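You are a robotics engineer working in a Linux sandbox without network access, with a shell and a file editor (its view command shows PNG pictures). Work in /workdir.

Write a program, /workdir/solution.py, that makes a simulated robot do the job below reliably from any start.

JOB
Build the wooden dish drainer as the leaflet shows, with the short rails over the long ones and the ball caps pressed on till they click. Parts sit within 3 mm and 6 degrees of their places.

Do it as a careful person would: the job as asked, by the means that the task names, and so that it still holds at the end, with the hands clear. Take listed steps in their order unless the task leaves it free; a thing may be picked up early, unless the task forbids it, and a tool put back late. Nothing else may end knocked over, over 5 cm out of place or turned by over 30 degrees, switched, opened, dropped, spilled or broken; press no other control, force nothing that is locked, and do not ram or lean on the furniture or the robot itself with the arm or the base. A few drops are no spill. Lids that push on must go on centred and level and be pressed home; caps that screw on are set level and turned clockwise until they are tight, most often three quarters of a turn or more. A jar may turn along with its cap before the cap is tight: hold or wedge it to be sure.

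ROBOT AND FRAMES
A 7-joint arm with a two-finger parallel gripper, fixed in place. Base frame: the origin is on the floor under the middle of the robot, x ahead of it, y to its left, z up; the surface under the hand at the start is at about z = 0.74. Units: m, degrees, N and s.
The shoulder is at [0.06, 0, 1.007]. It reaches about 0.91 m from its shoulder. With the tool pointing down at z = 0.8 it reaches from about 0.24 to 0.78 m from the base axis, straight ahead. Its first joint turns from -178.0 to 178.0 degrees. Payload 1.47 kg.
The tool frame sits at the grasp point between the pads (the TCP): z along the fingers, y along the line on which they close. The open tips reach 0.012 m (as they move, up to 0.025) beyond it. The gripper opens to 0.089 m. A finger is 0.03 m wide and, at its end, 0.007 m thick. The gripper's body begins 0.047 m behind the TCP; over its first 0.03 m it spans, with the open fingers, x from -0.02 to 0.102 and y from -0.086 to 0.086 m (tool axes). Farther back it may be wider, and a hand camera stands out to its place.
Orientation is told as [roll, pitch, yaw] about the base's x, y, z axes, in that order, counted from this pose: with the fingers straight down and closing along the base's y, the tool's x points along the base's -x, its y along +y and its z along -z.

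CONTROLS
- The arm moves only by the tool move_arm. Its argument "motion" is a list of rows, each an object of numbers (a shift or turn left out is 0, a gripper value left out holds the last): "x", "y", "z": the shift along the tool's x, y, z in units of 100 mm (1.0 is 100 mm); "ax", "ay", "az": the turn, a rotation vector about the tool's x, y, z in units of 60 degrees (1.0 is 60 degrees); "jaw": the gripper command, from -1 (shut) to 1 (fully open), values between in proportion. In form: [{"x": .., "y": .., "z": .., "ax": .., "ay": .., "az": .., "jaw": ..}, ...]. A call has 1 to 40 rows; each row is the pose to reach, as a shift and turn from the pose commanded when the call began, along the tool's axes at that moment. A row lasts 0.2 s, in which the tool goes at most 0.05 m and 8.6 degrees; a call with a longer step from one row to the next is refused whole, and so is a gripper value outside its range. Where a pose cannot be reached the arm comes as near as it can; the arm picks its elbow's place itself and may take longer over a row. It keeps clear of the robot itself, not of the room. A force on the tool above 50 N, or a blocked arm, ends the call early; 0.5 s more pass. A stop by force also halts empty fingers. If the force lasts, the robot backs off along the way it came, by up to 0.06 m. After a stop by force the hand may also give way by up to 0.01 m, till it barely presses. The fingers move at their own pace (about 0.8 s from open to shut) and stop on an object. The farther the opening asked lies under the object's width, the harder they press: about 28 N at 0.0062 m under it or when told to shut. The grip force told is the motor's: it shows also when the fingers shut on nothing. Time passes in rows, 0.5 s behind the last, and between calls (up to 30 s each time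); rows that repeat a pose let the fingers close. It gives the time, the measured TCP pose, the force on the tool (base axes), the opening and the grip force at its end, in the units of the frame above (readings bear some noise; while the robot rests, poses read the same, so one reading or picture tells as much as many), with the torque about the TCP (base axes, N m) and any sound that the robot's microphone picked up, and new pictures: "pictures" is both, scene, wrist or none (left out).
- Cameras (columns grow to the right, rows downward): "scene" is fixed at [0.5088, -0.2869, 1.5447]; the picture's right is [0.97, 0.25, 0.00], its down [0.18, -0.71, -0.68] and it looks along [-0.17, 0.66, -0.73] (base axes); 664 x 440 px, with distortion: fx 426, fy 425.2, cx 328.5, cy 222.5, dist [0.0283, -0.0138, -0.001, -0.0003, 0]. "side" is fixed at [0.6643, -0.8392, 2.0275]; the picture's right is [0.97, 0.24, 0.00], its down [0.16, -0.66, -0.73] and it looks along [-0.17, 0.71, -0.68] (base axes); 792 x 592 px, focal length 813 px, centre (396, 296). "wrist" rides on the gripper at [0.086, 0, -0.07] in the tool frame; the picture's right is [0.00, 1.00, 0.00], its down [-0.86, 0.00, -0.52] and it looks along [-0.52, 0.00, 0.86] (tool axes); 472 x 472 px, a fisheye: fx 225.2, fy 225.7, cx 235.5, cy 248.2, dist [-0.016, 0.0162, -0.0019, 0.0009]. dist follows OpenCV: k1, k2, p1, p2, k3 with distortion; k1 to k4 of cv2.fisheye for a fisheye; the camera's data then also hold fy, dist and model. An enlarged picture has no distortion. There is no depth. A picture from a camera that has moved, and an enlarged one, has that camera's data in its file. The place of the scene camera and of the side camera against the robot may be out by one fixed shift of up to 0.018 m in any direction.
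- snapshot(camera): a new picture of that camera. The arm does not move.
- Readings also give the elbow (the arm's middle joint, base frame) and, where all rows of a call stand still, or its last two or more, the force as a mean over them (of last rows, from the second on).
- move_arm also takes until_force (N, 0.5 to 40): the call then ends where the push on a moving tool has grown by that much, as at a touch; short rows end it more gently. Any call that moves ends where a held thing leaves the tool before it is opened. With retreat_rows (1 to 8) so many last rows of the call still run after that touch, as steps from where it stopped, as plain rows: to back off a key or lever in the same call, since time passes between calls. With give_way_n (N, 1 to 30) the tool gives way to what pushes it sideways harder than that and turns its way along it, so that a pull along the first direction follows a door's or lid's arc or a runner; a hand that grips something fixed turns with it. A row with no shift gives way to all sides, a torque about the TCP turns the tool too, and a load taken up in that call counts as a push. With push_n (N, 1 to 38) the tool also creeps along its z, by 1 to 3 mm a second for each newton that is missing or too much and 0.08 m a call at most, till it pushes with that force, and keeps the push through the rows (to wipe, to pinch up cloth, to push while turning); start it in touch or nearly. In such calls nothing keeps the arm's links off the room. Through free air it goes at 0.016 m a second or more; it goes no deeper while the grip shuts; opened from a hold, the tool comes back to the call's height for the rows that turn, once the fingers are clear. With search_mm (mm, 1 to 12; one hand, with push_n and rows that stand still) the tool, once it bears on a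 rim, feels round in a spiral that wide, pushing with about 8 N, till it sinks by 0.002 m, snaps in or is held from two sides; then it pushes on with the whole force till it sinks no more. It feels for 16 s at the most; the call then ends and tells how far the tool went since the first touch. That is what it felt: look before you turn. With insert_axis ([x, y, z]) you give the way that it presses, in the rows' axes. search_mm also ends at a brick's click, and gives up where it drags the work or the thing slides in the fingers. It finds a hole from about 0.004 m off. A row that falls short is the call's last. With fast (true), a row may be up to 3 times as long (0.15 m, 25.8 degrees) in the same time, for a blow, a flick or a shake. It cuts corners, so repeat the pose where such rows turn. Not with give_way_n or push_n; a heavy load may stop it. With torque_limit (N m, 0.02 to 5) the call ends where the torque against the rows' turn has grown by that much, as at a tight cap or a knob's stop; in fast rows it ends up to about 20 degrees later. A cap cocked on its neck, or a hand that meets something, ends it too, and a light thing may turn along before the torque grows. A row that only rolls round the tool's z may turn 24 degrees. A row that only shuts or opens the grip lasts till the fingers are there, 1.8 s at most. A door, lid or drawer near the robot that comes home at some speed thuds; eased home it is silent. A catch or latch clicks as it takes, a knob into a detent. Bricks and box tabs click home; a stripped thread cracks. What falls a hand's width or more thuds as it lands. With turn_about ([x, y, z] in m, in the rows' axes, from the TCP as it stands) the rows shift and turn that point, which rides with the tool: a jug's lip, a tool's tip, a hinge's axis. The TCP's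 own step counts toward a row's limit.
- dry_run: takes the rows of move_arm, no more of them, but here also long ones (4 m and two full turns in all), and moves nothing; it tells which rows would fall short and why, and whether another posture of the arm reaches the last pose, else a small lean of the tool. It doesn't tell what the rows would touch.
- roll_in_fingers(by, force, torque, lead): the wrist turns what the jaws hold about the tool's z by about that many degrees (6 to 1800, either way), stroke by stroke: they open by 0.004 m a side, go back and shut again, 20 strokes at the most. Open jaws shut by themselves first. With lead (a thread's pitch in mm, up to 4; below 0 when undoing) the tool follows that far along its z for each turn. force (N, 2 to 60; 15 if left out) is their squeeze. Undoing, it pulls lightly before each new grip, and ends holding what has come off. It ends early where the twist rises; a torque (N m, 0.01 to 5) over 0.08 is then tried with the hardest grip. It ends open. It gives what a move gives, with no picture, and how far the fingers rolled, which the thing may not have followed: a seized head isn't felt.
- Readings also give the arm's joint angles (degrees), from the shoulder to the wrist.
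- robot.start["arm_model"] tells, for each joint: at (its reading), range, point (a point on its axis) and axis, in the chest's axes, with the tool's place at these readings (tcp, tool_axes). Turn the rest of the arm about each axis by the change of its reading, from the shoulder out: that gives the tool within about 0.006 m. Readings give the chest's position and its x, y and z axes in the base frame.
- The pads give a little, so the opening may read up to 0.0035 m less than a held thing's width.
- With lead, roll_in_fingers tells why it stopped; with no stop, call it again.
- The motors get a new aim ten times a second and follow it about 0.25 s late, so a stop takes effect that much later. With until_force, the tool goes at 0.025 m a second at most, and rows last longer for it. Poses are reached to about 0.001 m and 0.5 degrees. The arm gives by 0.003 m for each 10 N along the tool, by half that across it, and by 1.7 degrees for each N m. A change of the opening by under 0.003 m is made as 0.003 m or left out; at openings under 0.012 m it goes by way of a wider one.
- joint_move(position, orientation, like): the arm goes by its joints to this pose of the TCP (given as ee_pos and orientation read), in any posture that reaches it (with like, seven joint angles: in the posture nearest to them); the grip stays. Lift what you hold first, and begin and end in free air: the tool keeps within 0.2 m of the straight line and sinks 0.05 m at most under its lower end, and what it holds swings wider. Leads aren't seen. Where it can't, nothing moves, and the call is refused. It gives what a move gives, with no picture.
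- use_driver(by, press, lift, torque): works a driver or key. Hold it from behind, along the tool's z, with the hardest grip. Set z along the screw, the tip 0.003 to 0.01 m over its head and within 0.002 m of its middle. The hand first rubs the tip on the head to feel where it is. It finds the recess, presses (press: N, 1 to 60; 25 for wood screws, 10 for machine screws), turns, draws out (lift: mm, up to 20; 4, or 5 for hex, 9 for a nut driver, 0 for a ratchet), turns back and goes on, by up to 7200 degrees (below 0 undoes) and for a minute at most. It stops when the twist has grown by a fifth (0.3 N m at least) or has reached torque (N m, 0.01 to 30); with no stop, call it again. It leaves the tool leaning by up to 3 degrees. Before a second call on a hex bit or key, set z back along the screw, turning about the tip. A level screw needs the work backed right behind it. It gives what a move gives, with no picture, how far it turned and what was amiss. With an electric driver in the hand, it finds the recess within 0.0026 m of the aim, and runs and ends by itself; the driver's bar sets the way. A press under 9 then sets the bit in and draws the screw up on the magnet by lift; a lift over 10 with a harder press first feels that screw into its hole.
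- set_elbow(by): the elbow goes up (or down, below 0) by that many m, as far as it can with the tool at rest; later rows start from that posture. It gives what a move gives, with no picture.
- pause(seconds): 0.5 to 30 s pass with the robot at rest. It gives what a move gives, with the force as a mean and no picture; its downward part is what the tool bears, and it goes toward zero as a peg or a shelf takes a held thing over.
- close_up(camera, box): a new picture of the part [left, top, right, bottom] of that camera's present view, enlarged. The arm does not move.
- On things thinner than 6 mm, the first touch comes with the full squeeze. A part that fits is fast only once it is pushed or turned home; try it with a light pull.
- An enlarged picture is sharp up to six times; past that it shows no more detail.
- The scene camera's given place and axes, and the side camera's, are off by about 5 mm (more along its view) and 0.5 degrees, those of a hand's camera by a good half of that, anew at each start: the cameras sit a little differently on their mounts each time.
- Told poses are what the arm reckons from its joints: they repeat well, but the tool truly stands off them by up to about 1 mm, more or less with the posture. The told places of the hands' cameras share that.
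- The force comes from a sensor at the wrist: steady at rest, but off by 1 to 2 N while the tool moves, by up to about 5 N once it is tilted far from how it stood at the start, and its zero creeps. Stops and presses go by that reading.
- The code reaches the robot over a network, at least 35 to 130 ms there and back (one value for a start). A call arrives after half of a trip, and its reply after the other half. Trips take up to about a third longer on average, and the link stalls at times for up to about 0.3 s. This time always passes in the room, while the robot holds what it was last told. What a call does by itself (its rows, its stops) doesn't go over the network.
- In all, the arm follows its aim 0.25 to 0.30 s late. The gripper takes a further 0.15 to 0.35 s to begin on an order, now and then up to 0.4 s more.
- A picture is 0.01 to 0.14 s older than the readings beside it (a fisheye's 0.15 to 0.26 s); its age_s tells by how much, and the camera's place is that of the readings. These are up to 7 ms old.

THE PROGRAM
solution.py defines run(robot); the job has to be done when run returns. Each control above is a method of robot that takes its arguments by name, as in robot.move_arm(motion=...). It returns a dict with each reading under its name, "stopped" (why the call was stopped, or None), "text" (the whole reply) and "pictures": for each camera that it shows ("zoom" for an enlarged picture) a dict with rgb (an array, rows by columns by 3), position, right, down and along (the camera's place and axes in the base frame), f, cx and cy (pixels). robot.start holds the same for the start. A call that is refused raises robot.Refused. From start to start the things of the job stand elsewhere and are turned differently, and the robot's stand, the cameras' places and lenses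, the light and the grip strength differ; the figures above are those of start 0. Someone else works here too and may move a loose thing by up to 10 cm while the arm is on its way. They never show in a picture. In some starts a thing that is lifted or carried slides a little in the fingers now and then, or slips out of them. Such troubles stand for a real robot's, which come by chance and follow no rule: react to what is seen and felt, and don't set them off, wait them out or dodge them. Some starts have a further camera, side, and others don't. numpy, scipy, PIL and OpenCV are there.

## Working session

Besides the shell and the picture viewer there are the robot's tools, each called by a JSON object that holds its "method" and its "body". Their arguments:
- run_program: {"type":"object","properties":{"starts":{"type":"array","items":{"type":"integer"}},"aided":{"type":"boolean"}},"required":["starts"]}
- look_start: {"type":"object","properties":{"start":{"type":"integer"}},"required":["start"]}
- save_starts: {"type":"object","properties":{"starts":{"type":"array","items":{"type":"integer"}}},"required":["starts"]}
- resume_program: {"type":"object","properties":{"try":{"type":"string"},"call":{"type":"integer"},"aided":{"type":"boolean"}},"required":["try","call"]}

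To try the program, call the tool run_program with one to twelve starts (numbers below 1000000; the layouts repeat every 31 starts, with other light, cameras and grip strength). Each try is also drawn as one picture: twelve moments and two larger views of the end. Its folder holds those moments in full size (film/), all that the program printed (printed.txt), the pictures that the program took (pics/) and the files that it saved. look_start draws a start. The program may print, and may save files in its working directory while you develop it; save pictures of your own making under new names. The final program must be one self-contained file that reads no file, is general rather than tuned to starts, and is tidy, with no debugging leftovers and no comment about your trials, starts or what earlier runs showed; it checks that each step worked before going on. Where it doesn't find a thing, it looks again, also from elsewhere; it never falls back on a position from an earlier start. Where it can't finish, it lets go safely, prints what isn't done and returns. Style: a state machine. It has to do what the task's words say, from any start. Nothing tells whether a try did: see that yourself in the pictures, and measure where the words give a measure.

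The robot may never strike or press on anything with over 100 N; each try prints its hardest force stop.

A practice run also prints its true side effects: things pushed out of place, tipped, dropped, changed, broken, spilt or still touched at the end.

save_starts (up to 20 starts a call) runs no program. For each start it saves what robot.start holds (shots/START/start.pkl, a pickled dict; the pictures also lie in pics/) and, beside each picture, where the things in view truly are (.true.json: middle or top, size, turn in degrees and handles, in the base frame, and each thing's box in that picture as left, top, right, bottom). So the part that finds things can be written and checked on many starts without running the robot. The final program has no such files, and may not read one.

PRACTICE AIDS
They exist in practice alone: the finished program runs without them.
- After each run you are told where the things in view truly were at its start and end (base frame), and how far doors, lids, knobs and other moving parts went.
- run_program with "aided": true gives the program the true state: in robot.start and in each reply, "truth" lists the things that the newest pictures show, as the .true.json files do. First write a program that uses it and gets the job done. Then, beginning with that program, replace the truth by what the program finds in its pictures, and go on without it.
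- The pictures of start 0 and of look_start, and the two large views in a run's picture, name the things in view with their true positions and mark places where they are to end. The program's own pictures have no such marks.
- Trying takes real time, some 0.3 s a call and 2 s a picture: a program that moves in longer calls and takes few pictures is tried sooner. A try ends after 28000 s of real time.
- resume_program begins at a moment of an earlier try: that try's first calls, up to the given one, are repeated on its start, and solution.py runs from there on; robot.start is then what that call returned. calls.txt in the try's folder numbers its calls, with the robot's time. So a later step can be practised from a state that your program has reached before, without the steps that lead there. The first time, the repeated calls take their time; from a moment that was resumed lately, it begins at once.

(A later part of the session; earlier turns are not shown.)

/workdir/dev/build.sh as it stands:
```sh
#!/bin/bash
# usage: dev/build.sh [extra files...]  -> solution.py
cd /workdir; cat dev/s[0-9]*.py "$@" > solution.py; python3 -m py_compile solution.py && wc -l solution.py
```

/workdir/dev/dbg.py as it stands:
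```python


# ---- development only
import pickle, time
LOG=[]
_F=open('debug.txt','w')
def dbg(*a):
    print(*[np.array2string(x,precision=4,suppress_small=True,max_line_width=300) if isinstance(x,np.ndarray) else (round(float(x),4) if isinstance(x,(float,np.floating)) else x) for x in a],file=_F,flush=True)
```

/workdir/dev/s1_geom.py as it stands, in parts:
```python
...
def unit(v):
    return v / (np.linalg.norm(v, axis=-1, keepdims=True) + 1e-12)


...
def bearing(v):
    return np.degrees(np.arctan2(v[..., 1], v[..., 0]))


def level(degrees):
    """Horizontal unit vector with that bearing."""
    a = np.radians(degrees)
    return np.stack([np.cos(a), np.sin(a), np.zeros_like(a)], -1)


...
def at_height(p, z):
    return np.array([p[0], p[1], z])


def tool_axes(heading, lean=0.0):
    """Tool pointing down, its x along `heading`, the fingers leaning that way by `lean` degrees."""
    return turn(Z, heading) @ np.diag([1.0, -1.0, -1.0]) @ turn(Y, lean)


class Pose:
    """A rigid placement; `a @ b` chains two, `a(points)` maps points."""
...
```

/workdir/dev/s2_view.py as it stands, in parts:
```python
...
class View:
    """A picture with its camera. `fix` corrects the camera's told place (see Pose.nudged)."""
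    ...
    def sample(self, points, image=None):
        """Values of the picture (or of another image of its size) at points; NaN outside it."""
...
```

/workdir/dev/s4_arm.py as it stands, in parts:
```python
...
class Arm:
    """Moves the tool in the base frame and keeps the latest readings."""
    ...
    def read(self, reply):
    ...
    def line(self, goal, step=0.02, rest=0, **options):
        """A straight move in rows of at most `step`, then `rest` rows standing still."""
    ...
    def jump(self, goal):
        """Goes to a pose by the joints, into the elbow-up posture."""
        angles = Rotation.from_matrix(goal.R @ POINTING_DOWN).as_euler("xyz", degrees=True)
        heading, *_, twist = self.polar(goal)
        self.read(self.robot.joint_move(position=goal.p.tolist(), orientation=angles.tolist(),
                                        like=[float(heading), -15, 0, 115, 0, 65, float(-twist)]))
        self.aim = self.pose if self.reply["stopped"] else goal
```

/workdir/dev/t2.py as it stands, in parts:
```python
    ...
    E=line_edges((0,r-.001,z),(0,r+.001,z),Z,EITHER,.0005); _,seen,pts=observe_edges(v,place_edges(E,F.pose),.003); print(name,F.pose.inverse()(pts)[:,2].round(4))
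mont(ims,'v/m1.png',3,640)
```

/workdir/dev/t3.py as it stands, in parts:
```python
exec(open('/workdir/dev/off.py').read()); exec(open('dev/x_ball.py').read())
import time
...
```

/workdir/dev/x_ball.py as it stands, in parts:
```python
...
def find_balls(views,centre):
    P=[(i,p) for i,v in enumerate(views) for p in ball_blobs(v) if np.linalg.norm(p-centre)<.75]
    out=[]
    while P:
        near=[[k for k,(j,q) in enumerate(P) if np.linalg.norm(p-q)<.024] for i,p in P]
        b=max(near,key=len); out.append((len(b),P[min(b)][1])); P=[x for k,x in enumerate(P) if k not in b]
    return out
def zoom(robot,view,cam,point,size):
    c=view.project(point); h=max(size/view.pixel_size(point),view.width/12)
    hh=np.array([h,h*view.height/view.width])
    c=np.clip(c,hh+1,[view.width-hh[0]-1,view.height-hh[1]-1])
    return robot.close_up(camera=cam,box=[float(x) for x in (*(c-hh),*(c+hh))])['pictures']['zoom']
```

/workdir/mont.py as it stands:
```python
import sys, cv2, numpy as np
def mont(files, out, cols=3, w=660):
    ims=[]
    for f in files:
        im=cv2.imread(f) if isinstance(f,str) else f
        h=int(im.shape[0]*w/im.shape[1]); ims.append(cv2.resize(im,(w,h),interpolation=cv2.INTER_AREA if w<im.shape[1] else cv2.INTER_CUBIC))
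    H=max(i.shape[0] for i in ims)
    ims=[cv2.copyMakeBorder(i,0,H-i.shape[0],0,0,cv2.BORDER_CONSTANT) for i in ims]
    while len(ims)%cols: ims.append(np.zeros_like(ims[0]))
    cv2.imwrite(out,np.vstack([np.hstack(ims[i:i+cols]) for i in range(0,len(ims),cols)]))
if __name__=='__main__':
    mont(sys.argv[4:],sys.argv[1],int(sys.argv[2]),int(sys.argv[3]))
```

```bash
cd /workdir && cat > dev/e4.py <<'EOF'
def run(robot):
    a=Arm(robot); Z6=np.zeros(6)
    c=np.array([t for t in robot.start['truth'] if 'board' in t['name']][0]['centre']); az=bearing(c-a.shoulder)
    V=[]
    for d,r in ((0,.36),(-42,.40)):
        g=Pose(at_height(a.shoulder+r*level(az+d),1.1),tool_axes(az+d,15))
        a.jump(g); a.run([g]*2,pictures='both'); V.append(View(a.reply['pictures']['wrist'],Z6)); sc=View(a.reply['pictures']['scene'],Z6); V.append(sc)
        LOG.append(('survey',a.reply))
    B=[p for n,p in find_balls(V,c) if n>=2 and np.linalg.norm((p-a.shoulder)[:2])<.78][:4]
    B.sort(key=lambda p:bearing(p-a.shoulder))
    for i,p in enumerate(B): LOG.append(('scene',i,p,zoom(robot,sc,'scene',p,.02)))
    for i,p in enumerate(B):
        h=bearing(p-a.shoulder); r=np.linalg.norm((p-a.shoulder)[:2])
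        for dr,dh in ((-.11,0),(-.11 if r>.5 else .0,22),(-.11 if r>.5 else .0,-22)):
            g=Pose(at_height(a.shoulder+np.clip(r+dr,.27,.58)*level(h+dh),.93),tool_axes(h+dh,10))
            try: a.jump(g)
            except robot.Refused: continue
            a.run([g]*2,pictures='wrist'); v=View(a.reply['pictures']['wrist'],Z6)
            try: LOG.append(('wrist',i,p,zoom(robot,v,'wrist',p,.03)))
            except robot.Refused: pass
    pickle.dump(LOG,open('log.pkl','wb'))
EOF
dev/build.sh dev/dbg.py dev/x_ball.py dev/e4.py
```

```text
584 solution.py
```

{"method": "run_program", "body": {"starts": [0,1,2,3,5,6,8,9,10,11], "aided": true}}

```text
start 0: the program ran to its end; ended at 41 s after 42 calls; force stops 0; side effects: none; picture: runs/008_start0/film.png
truly, at the start (base frame, m): drilled drainer board middle [0.341, 0.489, 0.752], turned -40.0 degrees; plate peg middle [0.463, 0.258, 0.807], turned -45.0 degrees; plate peg middle [0.513, 0.208, 0.807], turned -45.0 degrees; plate peg middle [0.562, 0.159, 0.807], turned -45.0 degrees; plate peg middle [0.506, 0.3, 0.807], turned -45.0 degrees; plate peg middle [0.555, 0.251, 0.807], turned -45.0 degrees; plate peg middle [0.605, 0.201, 0.807], turned -45.0 degrees; corner post middle [0.55, 0.369, 0.8], turned -45.0 degrees; corner post middle [0.591, 0.328, 0.8], turned -45.0 degrees; corner post middle [0.632, 0.287, 0.8], turned -45.0 degrees; corner post middle [0.673, 0.246, 0.8], turned -45.0 degrees; long rail middle [-0.01, 0.739, 0.767], turned 59.0 degrees; short rail middle [0.038, 0.71, 0.767], turned 59.0 degrees; long rail middle [0.086, 0.681, 0.767], turned 59.0 degrees; short rail middle [0.134, 0.652, 0.767], turned 59.0 degrees; cutlery pot middle [0.482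, 0.121, 0.807], turned 156.0 degrees
truly, at the end (base frame, m): drilled drainer board middle [0.341, 0.489, 0.752], turned -40.0 degrees; plate peg middle [0.463, 0.258, 0.807], turned -45.0 degrees; plate peg middle [0.513, 0.208, 0.807], turned -45.0 degrees; plate peg middle [0.562, 0.159, 0.807], turned -45.0 degrees; plate peg middle [0.506, 0.3, 0.807], turned -45.0 degrees; plate peg middle [0.555, 0.251, 0.807], turned -45.0 degrees; plate peg middle [0.605, 0.201, 0.807], turned -45.0 degrees; corner post middle [0.55, 0.369, 0.8], turned -45.0 degrees; corner post middle [0.591, 0.328, 0.8], turned -45.0 degrees; corner post middle [0.632, 0.287, 0.8], turned -45.0 degrees; corner post middle [0.673, 0.246, 0.8], turned -45.0 degrees; long rail middle [-0.01, 0.739, 0.767], turned 59.0 degrees; short rail middle [0.038, 0.71, 0.767], turned 59.0 degrees; long rail middle [0.086, 0.681, 0.767], turned 59.0 degrees; short rail middle [0.134, 0.652, 0.767], turned 59.0 degrees; cutlery pot middle [0.482, 0.121, 0.807], turned 156.0 degrees

start 1: the program ran to its end; ended at 33 s after 30 calls; force stops 0; side effects: none; picture: runs/008_start1/film.png
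truly, at the start (base frame, m): drilled drainer board middle [0.413, 0.015, 0.752], turned -90.0 degrees; plate peg middle [0.41, -0.245, 0.807], turned -90.0 degrees; plate peg middle [0.41, -0.315, 0.807], turned -90.0 degrees; plate peg middle [0.41, -0.385, 0.807], turned -90.0 degrees; plate peg middle [0.47, -0.245, 0.807], turned -90.0 degrees; plate peg middle [0.47, -0.315, 0.807], turned -90.0 degrees; plate peg middle [0.47, -0.385, 0.807], turned -90.0 degrees; corner post middle [0.55, -0.228, 0.8], turned -90.0 degrees; corner post middle [0.55, -0.286, 0.8], turned -90.0 degrees; corner post middle [0.55, -0.344, 0.8], turned -90.0 degrees; corner post middle [0.55, -0.402, 0.8], turned -90.0 degrees; long rail middle [0.448, 0.392, 0.767], turned 3.0 degrees; short rail middle [0.451, 0.336, 0.767], turned 3.0 degrees; long rail middle [0.454, 0.28, 0.767], turned 3.0 degrees; short rail middle [0.456, 0.224, 0.767], turned 3.0 degrees; cutlery pot middle [0.315, -0.346, 0.807], turned -175.0 degrees
truly, at the end (base frame, m): drilled drainer board middle [0.413, 0.015, 0.752], turned -90.0 degrees; plate peg middle [0.41, -0.245, 0.807], turned -90.0 degrees; plate peg middle [0.41, -0.315, 0.807], turned -90.0 degrees; plate peg middle [0.41, -0.385, 0.807], turned -90.0 degrees; plate peg middle [0.47, -0.245, 0.807], turned -90.0 degrees; plate peg middle [0.47, -0.315, 0.807], turned -90.0 degrees; plate peg middle [0.47, -0.385, 0.807], turned -90.0 degrees; corner post middle [0.55, -0.228, 0.8], turned -90.0 degrees; corner post middle [0.55, -0.286, 0.8], turned -90.0 degrees; corner post middle [0.55, -0.344, 0.8], turned -90.0 degrees; corner post middle [0.55, -0.402, 0.8], turned -90.0 degrees; long rail middle [0.448, 0.392, 0.767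], turned 3.0 degrees; short rail middle [0.451, 0.336, 0.767], turned 3.0 degrees; long rail middle [0.454, 0.28, 0.767], turned 3.0 degrees; short rail middle [0.456, 0.224, 0.767], turned 3.0 degrees; cutlery pot middle [0.315, -0.346, 0.807], turned -175.0 degrees

start 2: the program ran to its end; ended at 35 s after 36 calls; force stops 0; side effects: none; picture: runs/008_start2/film.png
truly, at the start (base frame, m): drilled drainer board middle [0.526, 0.03, 0.752], turned -93.0 degrees; plate peg middle [0.46, -0.195, 0.807], turned -90.0 degrees; plate peg middle [0.46, -0.265, 0.807], turned -90.0 degrees; plate peg middle [0.46, -0.335, 0.807], turned -90.0 degrees; plate peg middle [0.52, -0.195, 0.807], turned -90.0 degrees; plate peg middle [0.52, -0.265, 0.807], turned -90.0 degrees; plate peg middle [0.52, -0.335, 0.807], turned -90.0 degrees; corner post middle [0.6, -0.178, 0.8], turned -90.0 degrees; corner post middle [0.6, -0.236, 0.8], turned -90.0 degrees; corner post middle [0.6, -0.294, 0.8], turned -90.0 degrees; corner post middle [0.6, -0.352, 0.8], turned -90.0 degrees; long rail middle [0.467, 0.478, 0.767], turned 4.0 degrees; short rail middle [0.472, 0.422, 0.767], turned 4.0 degrees; long rail middle [0.476, 0.367, 0.767], turned 4.0 degrees; short rail middle [0.481, 0.311, 0.767], turned 4.0 degrees; cutlery pot middle [0.369, -0.3, 0.807], turned 162.0 degrees
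truly, at the end (base frame, m): drilled drainer board middle [0.526, 0.03, 0.752], turned -93.0 degrees; plate peg middle [0.46, -0.195, 0.807], turned -90.0 degrees; plate peg middle [0.46, -0.265, 0.807], turned -90.0 degrees; plate peg middle [0.46, -0.335, 0.807], turned -90.0 degrees; plate peg middle [0.52, -0.195, 0.807], turned -90.0 degrees; plate peg middle [0.52, -0.265, 0.807], turned -90.0 degrees; plate peg middle [0.52, -0.335, 0.807], turned -90.0 degrees; corner post middle [0.6, -0.178, 0.8], turned -90.0 degrees; corner post middle [0.6, -0.236, 0.8], turned -90.0 degrees; corner post middle [0.6, -0.294, 0.8], turned -90.0 degrees; corner post middle [0.6, -0.352, 0.8], turned -90.0 degrees; long rail middle [0.467, 0.478, 0.767], turned 4.0 degrees; short rail middle [0.472, 0.422, 0.767], turned 4.0 degrees; long rail middle [0.476, 0.367, 0.767], turned 4.0 degrees; short rail middle [0.481, 0.311, 0.767], turned 4.0 degrees; cutlery pot middle [0.369, -0.3, 0.807], turned 162.0 degrees

start 3: the program ran to its end; ended at 53 s after 44 calls; force stops 0; side effects: none; picture: runs/008_start3/film.png
truly, at the start (base frame, m): drilled drainer board middle [0.47, 0.407, 0.752], turned -35.0 degrees; plate peg middle [0.605, 0.187, 0.807], turned -45.0 degrees; plate peg middle [0.654, 0.138, 0.807], turned -45.0 degrees; plate peg middle [0.704, 0.088, 0.807], turned -45.0 degrees; plate peg middle [0.647, 0.23, 0.807], turned -45.0 degrees; plate peg middle [0.697, 0.18, 0.807], turned -45.0 degrees; plate peg middle [0.746, 0.131, 0.807], turned -45.0 degrees; corner post middle [0.692, 0.298, 0.8], turned -45.0 degrees; corner post middle [0.733, 0.257, 0.8], turned -45.0 degrees; corner post middle [0.774, 0.216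, 0.8], turned -45.0 degrees; corner post middle [0.815, 0.175, 0.8], turned -45.0 degrees; long rail middle [0.148, 0.663, 0.767], turned 39.0 degrees; short rail middle [0.184, 0.62, 0.767], turned 39.0 degrees; long rail middle [0.219, 0.576, 0.767], turned 39.0 degrees; short rail middle [0.254, 0.532, 0.767], turned 39.0 degrees; cutlery pot middle [0.633, 0.032, 0.807], turned -45.0 degrees
truly, at the end (base frame, m): drilled drainer board middle [0.47, 0.407, 0.752], turned -35.0 degrees; plate peg middle [0.605, 0.187, 0.807], turned -45.0 degrees; plate peg middle [0.654, 0.138, 0.807], turned -45.0 degrees; plate peg middle [0.704, 0.088, 0.807], turned -45.0 degrees; plate peg middle [0.647, 0.23, 0.807], turned -45.0 degrees; plate peg middle [0.697, 0.18, 0.807], turned -45.0 degrees; plate peg middle [0.746, 0.131, 0.807], turned -45.0 degrees; corner post middle [0.692, 0.298, 0.8], turned -45.0 degrees; corner post middle [0.733, 0.257, 0.8], turned -45.0 degrees; corner post middle [0.774, 0.216, 0.8], turned -45.0 degrees; corner post middle [0.815, 0.175, 0.8], turned -45.0 degrees; long rail middle [0.148, 0.663, 0.767], turned 39.0 degrees; short rail middle [0.184, 0.62, 0.767], turned 39.0 degrees; long rail middle [0.219, 0.576, 0.767], turned 39.0 degrees; short rail middle [0.254, 0.532, 0.767], turned 39.0 degrees; cutlery pot middle [0.633, 0.032, 0.807], turned -45.0 degrees

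start 5: the program ran to its end; ended at 44 s after 42 calls; force stops 0; side effects: none; picture: runs/008_start5/film.png
truly, at the start (base frame, m): drilled drainer board middle [0.423, 0.454, 0.752], turned -48.0 degrees; plate peg middle [0.569, 0.223, 0.807], turned -45.0 degrees; plate peg middle [0.619, 0.173, 0.807], turned -45.0 degrees; plate peg middle [0.668, 0.124, 0.807], turned -45.0 degrees; plate peg middle [0.612, 0.265, 0.807], turned -45.0 degrees; plate peg middle [0.661, 0.216, 0.807], turned -45.0 degrees; plate peg middle [0.711, 0.166, 0.807], turned -45.0 degrees; corner post middle [0.656, 0.334, 0.8], turned -45.0 degrees; corner post middle [0.697, 0.293, 0.8], turned -45.0 degrees; corner post middle [0.738, 0.252, 0.8], turned -45.0 degrees; corner post middle [0.779, 0.211, 0.8], turned -45.0 degrees; long rail middle [0.125, 0.752, 0.767], turned 43.0 degrees; short rail middle [0.163, 0.712, 0.767], turned 43.0 degrees; long rail middle [0.201, 0.671, 0.767], turned 43.0 degrees; short rail middle [0.24, 0.63, 0.767], turned 43.0 degrees; cutlery pot middle [0.584, 0.085, 0.807], turned 114.0 degrees
truly, at the end (base frame, m): drilled drainer board middle [0.423, 0.454, 0.752], turned -48.0 degrees; plate peg middle [0.569, 0.223, 0.807], turned -45.0 degrees; plate peg middle [0.619, 0.173, 0.807], turned -45.0 degrees; plate peg middle [0.668, 0.124, 0.807], turned -45.0 degrees; plate peg middle [0.612, 0.265, 0.807], turned -45.0 degrees; plate peg middle [0.661, 0.216, 0.807], turned -45.0 degrees; plate peg middle [0.711, 0.166, 0.807], turned -45.0 degrees; corner post middle [0.656, 0.334, 0.8], turned -45.0 degrees; corner post middle [0.697, 0.293, 0.8], turned -45.0 degrees; corner post middle [0.738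, 0.252, 0.8], turned -45.0 degrees; corner post middle [0.779, 0.211, 0.8], turned -45.0 degrees; long rail middle [0.125, 0.752, 0.767], turned 43.0 degrees; short rail middle [0.163, 0.712, 0.767], turned 43.0 degrees; long rail middle [0.201, 0.671, 0.767], turned 43.0 degrees; short rail middle [0.24, 0.63, 0.767], turned 43.0 degrees; cutlery pot middle [0.584, 0.085, 0.807], turned 114.0 degrees

start 6: the program ran to its end; ended at 48 s after 44 calls; force stops 0; side effects: none; picture: runs/008_start6/film.png
truly, at the start (base frame, m): drilled drainer board middle [0.421, 0.444, 0.752], turned -43.0 degrees; plate peg middle [0.569, 0.223, 0.807], turned -45.0 degrees; plate peg middle [0.619, 0.173, 0.807], turned -45.0 degrees; plate peg middle [0.668, 0.124, 0.807], turned -45.0 degrees; plate peg middle [0.612, 0.265, 0.807], turned -45.0 degrees; plate peg middle [0.661, 0.216, 0.807], turned -45.0 degrees; plate peg middle [0.711, 0.166, 0.807], turned -45.0 degrees; corner post middle [0.656, 0.334, 0.8], turned -45.0 degrees; corner post middle [0.697, 0.293, 0.8], turned -45.0 degrees; corner post middle [0.738, 0.252, 0.8], turned -45.0 degrees; corner post middle [0.779, 0.211, 0.8], turned -45.0 degrees; long rail middle [0.122, 0.734, 0.767], turned 36.0 degrees; short rail middle [0.155, 0.689, 0.767], turned 36.0 degrees; long rail middle [0.188, 0.644, 0.767], turned 36.0 degrees; short rail middle [0.221, 0.598, 0.767], turned 36.0 degrees; cutlery pot middle [0.578, 0.08, 0.807], turned -171.0 degrees
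truly, at the end (base frame, m): drilled drainer board middle [0.421, 0.444, 0.752], turned -43.0 degrees; plate peg middle [0.569, 0.223, 0.807], turned -45.0 degrees; plate peg middle [0.619, 0.173, 0.807], turned -45.0 degrees; plate peg middle [0.668, 0.124, 0.807], turned -45.0 degrees; plate peg middle [0.612, 0.265, 0.807], turned -45.0 degrees; plate peg middle [0.661, 0.216, 0.807], turned -45.0 degrees; plate peg middle [0.711, 0.166, 0.807], turned -45.0 degrees; corner post middle [0.656, 0.334, 0.8], turned -45.0 degrees; corner post middle [0.697, 0.293, 0.8], turned -45.0 degrees; corner post middle [0.738, 0.252, 0.8], turned -45.0 degrees; corner post middle [0.779, 0.211, 0.8], turned -45.0 degrees; long rail middle [0.122, 0.734, 0.767], turned 36.0 degrees; short rail middle [0.155, 0.689, 0.767], turned 36.0 degrees; long rail middle [0.188, 0.644, 0.767], turned 36.0 degrees; short rail middle [0.221, 0.598, 0.767], turned 36.0 degrees; cutlery pot middle [0.578, 0.08, 0.807], turned -171.0 degrees

start 8: the program ran to its end; ended at 33 s after 30 calls; force stops 0; side effects: none; picture: runs/008_start8/film.png
truly, at the start (base frame, m): drilled drainer board middle [0.38, 0.508, 0.752], turned -38.0 degrees; plate peg middle [0.499, 0.293, 0.807], turned -45.0 degrees; plate peg middle [0.548, 0.244, 0.807], turned -45.0 degrees; plate peg middle [0.598, 0.194, 0.807], turned -45.0 degrees; plate peg middle [0.541, 0.336, 0.807], turned -45.0 degrees; plate peg middle [0.59, 0.286, 0.807], turned -45.0 degrees; plate peg middle [0.64, 0.237, 0.807], turned -45.0 degrees; corner post middle [0.585, 0.404, 0.8], turned -45.0 degrees; corner post middle [0.626, 0.363, 0.8], turned -45.0 degrees; corner post middle [0.668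, 0.322, 0.8], turned -45.0 degrees; corner post middle [0.709, 0.281, 0.8], turned -45.0 degrees; long rail middle [0.041, 0.748, 0.767], turned 46.0 degrees; short rail middle [0.081, 0.709, 0.767], turned 46.0 degrees; long rail middle [0.121, 0.669, 0.767], turned 46.0 degrees; short rail middle [0.161, 0.63, 0.767], turned 46.0 degrees; cutlery pot middle [0.543, 0.164, 0.807], turned -77.0 degrees
truly, at the end (base frame, m): drilled drainer board middle [0.38, 0.508, 0.752], turned -38.0 degrees; plate peg middle [0.499, 0.293, 0.807], turned -45.0 degrees; plate peg middle [0.548, 0.244, 0.807], turned -45.0 degrees; plate peg middle [0.598, 0.194, 0.807], turned -45.0 degrees; plate peg middle [0.541, 0.336, 0.807], turned -45.0 degrees; plate peg middle [0.59, 0.286, 0.807], turned -45.0 degrees; plate peg middle [0.64, 0.237, 0.807], turned -45.0 degrees; corner post middle [0.585, 0.404, 0.8], turned -45.0 degrees; corner post middle [0.626, 0.363, 0.8], turned -45.0 degrees; corner post middle [0.668, 0.322, 0.8], turned -45.0 degrees; corner post middle [0.709, 0.281, 0.8], turned -45.0 degrees; long rail middle [0.041, 0.748, 0.767], turned 46.0 degrees; short rail middle [0.081, 0.709, 0.767], turned 46.0 degrees; long rail middle [0.121, 0.669, 0.767], turned 46.0 degrees; short rail middle [0.161, 0.63, 0.767], turned 46.0 degrees; cutlery pot middle [0.543, 0.164, 0.807], turned -77.0 degrees

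start 9: the program ran to its end; ended at 34 s after 32 calls; force stops 0; side effects: none; picture: runs/008_start9/film.png
truly, at the start (base frame, m): drilled drainer board middle [0.32, 0.48, 0.752], turned -51.0 degrees; plate peg middle [0.499, 0.293, 0.807], turned -45.0 degrees; plate peg middle [0.548, 0.244, 0.807], turned -45.0 degrees; plate peg middle [0.598, 0.194, 0.807], turned -45.0 degrees; plate peg middle [0.541, 0.336, 0.807], turned -45.0 degrees; plate peg middle [0.59, 0.286, 0.807], turned -45.0 degrees; plate peg middle [0.64, 0.237, 0.807], turned -45.0 degrees; corner post middle [0.585, 0.404, 0.8], turned -45.0 degrees; corner post middle [0.626, 0.363, 0.8], turned -45.0 degrees; corner post middle [0.668, 0.322, 0.8], turned -45.0 degrees; corner post middle [0.709, 0.281, 0.8], turned -45.0 degrees; long rail middle [0.051, 0.762, 0.767], turned 42.0 degrees; short rail middle [0.088, 0.721, 0.767], turned 42.0 degrees; long rail middle [0.125, 0.679, 0.767], turned 42.0 degrees; short rail middle [0.162, 0.637, 0.767], turned 42.0 degrees; cutlery pot middle [0.528, 0.181, 0.807], turned 105.0 degrees
truly, at the end (base frame, m): drilled drainer board middle [0.32, 0.48, 0.752], turned -51.0 degrees; plate peg middle [0.499, 0.293, 0.807], turned -45.0 degrees; plate peg middle [0.548, 0.244, 0.807], turned -45.0 degrees; plate peg middle [0.598, 0.194, 0.807], turned -45.0 degrees; plate peg middle [0.541, 0.336, 0.807], turned -45.0 degrees; plate peg middle [0.59, 0.286, 0.807], turned -45.0 degrees; plate peg middle [0.64, 0.237, 0.807], turned -45.0 degrees; corner post middle [0.585, 0.404, 0.8], turned -45.0 degrees; corner post middle [0.626, 0.363, 0.8], turned -45.0 degrees; corner post middle [0.668, 0.322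, 0.8], turned -45.0 degrees; corner post middle [0.709, 0.281, 0.8], turned -45.0 degrees; long rail middle [0.051, 0.762, 0.767], turned 42.0 degrees; short rail middle [0.088, 0.721, 0.767], turned 42.0 degrees; long rail middle [0.125, 0.679, 0.767], turned 42.0 degrees; short rail middle [0.162, 0.637, 0.767], turned 42.0 degrees; cutlery pot middle [0.528, 0.181, 0.807], turned 105.0 degrees

start 10: the program ran to its end; ended at 48 s after 44 calls; force stops 0; side effects: none; picture: runs/008_start10/film.png
truly, at the start (base frame, m): drilled drainer board middle [0.531, 0.138, 0.752], turned -98.0 degrees; plate peg middle [0.46, -0.095, 0.807], turned -90.0 degrees; plate peg middle [0.46, -0.165, 0.807], turned -90.0 degrees; plate peg middle [0.46, -0.235, 0.807], turned -90.0 degrees; plate peg middle [0.52, -0.095, 0.807], turned -90.0 degrees; plate peg middle [0.52, -0.165, 0.807], turned -90.0 degrees; plate peg middle [0.52, -0.235, 0.807], turned -90.0 degrees; corner post middle [0.6, -0.078, 0.8], turned -90.0 degrees; corner post middle [0.6, -0.136, 0.8], turned -90.0 degrees; corner post middle [0.6, -0.194, 0.8], turned -90.0 degrees; corner post middle [0.6, -0.252, 0.8], turned -90.0 degrees; long rail middle [0.505, 0.591, 0.767], turned -11.0 degrees; short rail middle [0.494, 0.536, 0.767], turned -11.0 degrees; long rail middle [0.484, 0.481, 0.767], turned -11.0 degrees; short rail middle [0.473, 0.426, 0.767], turned -11.0 degrees; cutlery pot middle [0.37, -0.225, 0.807], turned -90.0 degrees
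truly, at the end (base frame, m): drilled drainer board middle [0.531, 0.138, 0.752], turned -98.0 degrees; plate peg middle [0.46, -0.095, 0.807], turned -90.0 degrees; plate peg middle [0.46, -0.165, 0.807], turned -90.0 degrees; plate peg middle [0.46, -0.235, 0.807], turned -90.0 degrees; plate peg middle [0.52, -0.095, 0.807], turned -90.0 degrees; plate peg middle [0.52, -0.165, 0.807], turned -90.0 degrees; plate peg middle [0.52, -0.235, 0.807], turned -90.0 degrees; corner post middle [0.6, -0.078, 0.8], turned -90.0 degrees; corner post middle [0.6, -0.136, 0.8], turned -90.0 degrees; corner post middle [0.6, -0.194, 0.8], turned -90.0 degrees; corner post middle [0.6, -0.252, 0.8], turned -90.0 degrees; long rail middle [0.505, 0.591, 0.767], turned -11.0 degrees; short rail middle [0.494, 0.536, 0.767], turned -11.0 degrees; long rail middle [0.484, 0.481, 0.767], turned -11.0 degrees; short rail middle [0.473, 0.426, 0.767], turned -11.0 degrees; cutlery pot middle [0.37, -0.225, 0.807], turned -90.0 degrees

start 11: the program ran to its end; ended at 32 s after 30 calls; force stops 0; side effects: none; picture: runs/008_start11/film.png
truly, at the start (base frame, m): drilled drainer board middle [0.51, -0.05, 0.752], turned -90.0 degrees; plate peg middle [0.46, -0.295, 0.807], turned -90.0 degrees; plate peg middle [0.46, -0.365, 0.807], turned -90.0 degrees; plate peg middle [0.46, -0.435, 0.807], turned -90.0 degrees; plate peg middle [0.52, -0.295, 0.807], turned -90.0 degrees; plate peg middle [0.52, -0.365, 0.807], turned -90.0 degrees; plate peg middle [0.52, -0.435, 0.807], turned -90.0 degrees; corner post middle [0.6, -0.278, 0.8], turned -90.0 degrees; corner post middle [0.6, -0.336, 0.8], turned -90.0 degrees; corner post middle [0.6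, -0.394, 0.8], turned -90.0 degrees; corner post middle [0.6, -0.452, 0.8], turned -90.0 degrees; long rail middle [0.488, 0.346, 0.767], turned -1.0 degrees; short rail middle [0.487, 0.29, 0.767], turned -1.0 degrees; long rail middle [0.486, 0.234, 0.767], turned -1.0 degrees; short rail middle [0.485, 0.178, 0.767], turned -1.0 degrees; cutlery pot middle [0.359, -0.393, 0.807], turned 150.0 degrees
truly, at the end (base frame, m): drilled drainer board middle [0.51, -0.05, 0.752], turned -90.0 degrees; plate peg middle [0.46, -0.295, 0.807], turned -90.0 degrees; plate peg middle [0.46, -0.365, 0.807], turned -90.0 degrees; plate peg middle [0.46, -0.435, 0.807], turned -90.0 degrees; plate peg middle [0.52, -0.295, 0.807], turned -90.0 degrees; plate peg middle [0.52, -0.365, 0.807], turned -90.0 degrees; plate peg middle [0.52, -0.435, 0.807], turned -90.0 degrees; corner post middle [0.6, -0.278, 0.8], turned -90.0 degrees; corner post middle [0.6, -0.336, 0.8], turned -90.0 degrees; corner post middle [0.6, -0.394, 0.8], turned -90.0 degrees; corner post middle [0.6, -0.452, 0.8], turned -90.0 degrees; long rail middle [0.488, 0.346, 0.767], turned -1.0 degrees; short rail middle [0.487, 0.29, 0.767], turned -1.0 degrees; long rail middle [0.486, 0.234, 0.767], turned -1.0 degrees; short rail middle [0.485, 0.178, 0.767], turned -1.0 degrees; cutlery pot middle [0.359, -0.393, 0.807], turned 150.0 degrees
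```

```bash
cd /workdir && cat > dev/t4.py <<'EOF'
exec(open('/workdir/dev/off.py').read())
def crop(pic,p,size=.024,n=160):
    v=View(pic,np.zeros(6)); d=unit(p-v.eye); u=unit(np.cross(d,Z)); w=np.cross(d,u)
    t=np.linspace(-size,size,n); a,b=np.meshgrid(t,t)
    for _ in range(2):
        G=p+a[...,None]*u+b[...,None]*w; im=np.nan_to_num(v.sample(G))
        m=(im[...,1]-im[...,0])/(im[...,1]+20)>.08
        if m.sum()>20: p=G[m].mean(0)
    G=p+a[...,None]*u+b[...,None]*w; im=np.nan_to_num(v.sample(G))
    return np.clip(255*(im[...,::-1]/255)**.75,0,255).astype(np.uint8)
if __name__=='__main__':
  ims=[]
  for s in (0,1,2,3,5,6,8,9,10,11):
    L=pickle.load(open(f'runs/008_start{s}/log.pkl','rb'))
    for i in range(4):
        row=[crop(e[3],e[2]) for e in L if e[0]!='survey' and e[1]==i]
        if not row: continue
        cv2.putText(row[0],f'{s}.{i}',(2,14),0,.5,(0,255,255))
        ims+=row+[0*row[0]]*(4-len(row))
  mont(ims,'v/m1.png',12,160)
EOF
python3 dev/t4.py
```

```text
(no output)
```

View /workdir/v/m1.png

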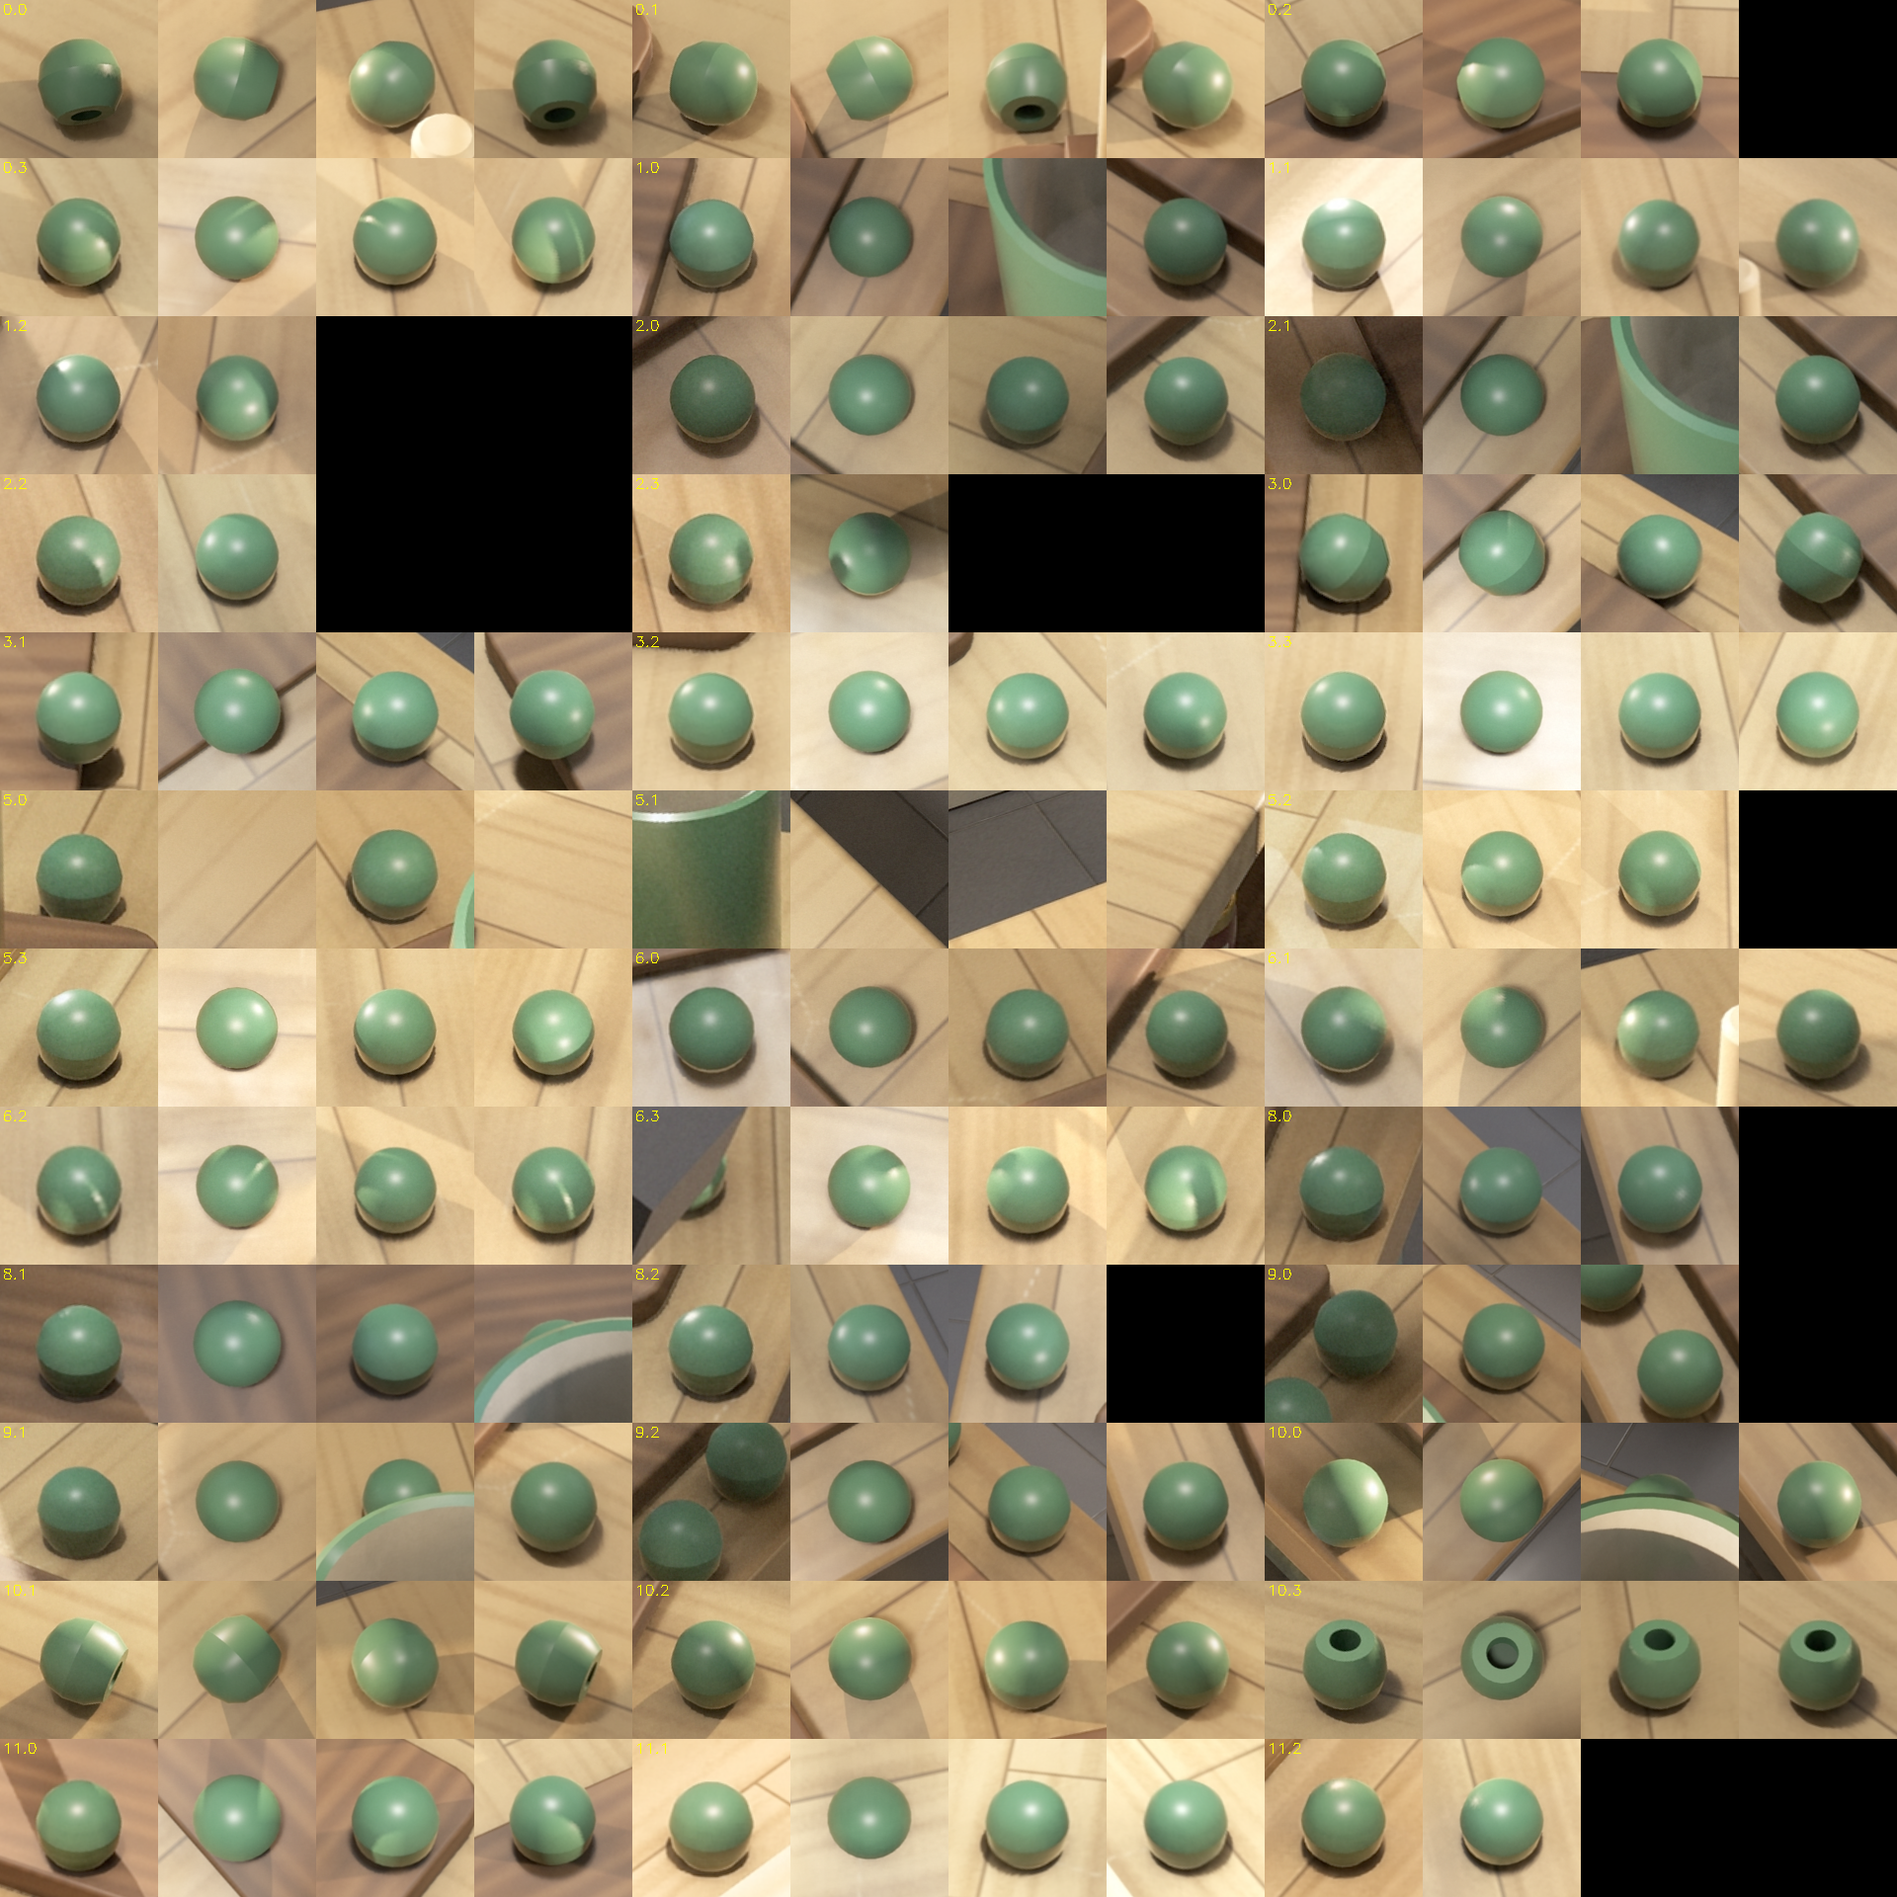

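```bash
cd /workdir && cat > dev/t5.py <<'EOF'
__name__='x'
exec(open('/workdir/dev/t4.py').read())
ims=[]
for s,i,k in ((0,0,1),(0,1,1),(10,1,1),(10,3,1),(10,3,2),(10,1,0),(3,0,1),(3,0,3),(5,0,0)):
    L=pickle.load(open(f'runs/008_start{s}/log.pkl','rb'))
    e=[e for e in L if e[0]!='survey' and e[1]==i][k]
    im=crop(e[3],at_height(e[2],.753),.016,640)
    for g in range(20,640,40):
        ov=im.copy(); cv2.line(ov,(g+20,0),(g+20,640),(255,0,0),1); cv2.line(ov,(0,g+20),(640,g+20),(255,0,0),1); im=cv2.addWeighted(im,.8,ov,.2,0)
    ims.append(im)
mont(ims,'v/m1.png',3,640)
EOF
python3 dev/t5.py
```

```text
(no output)
```

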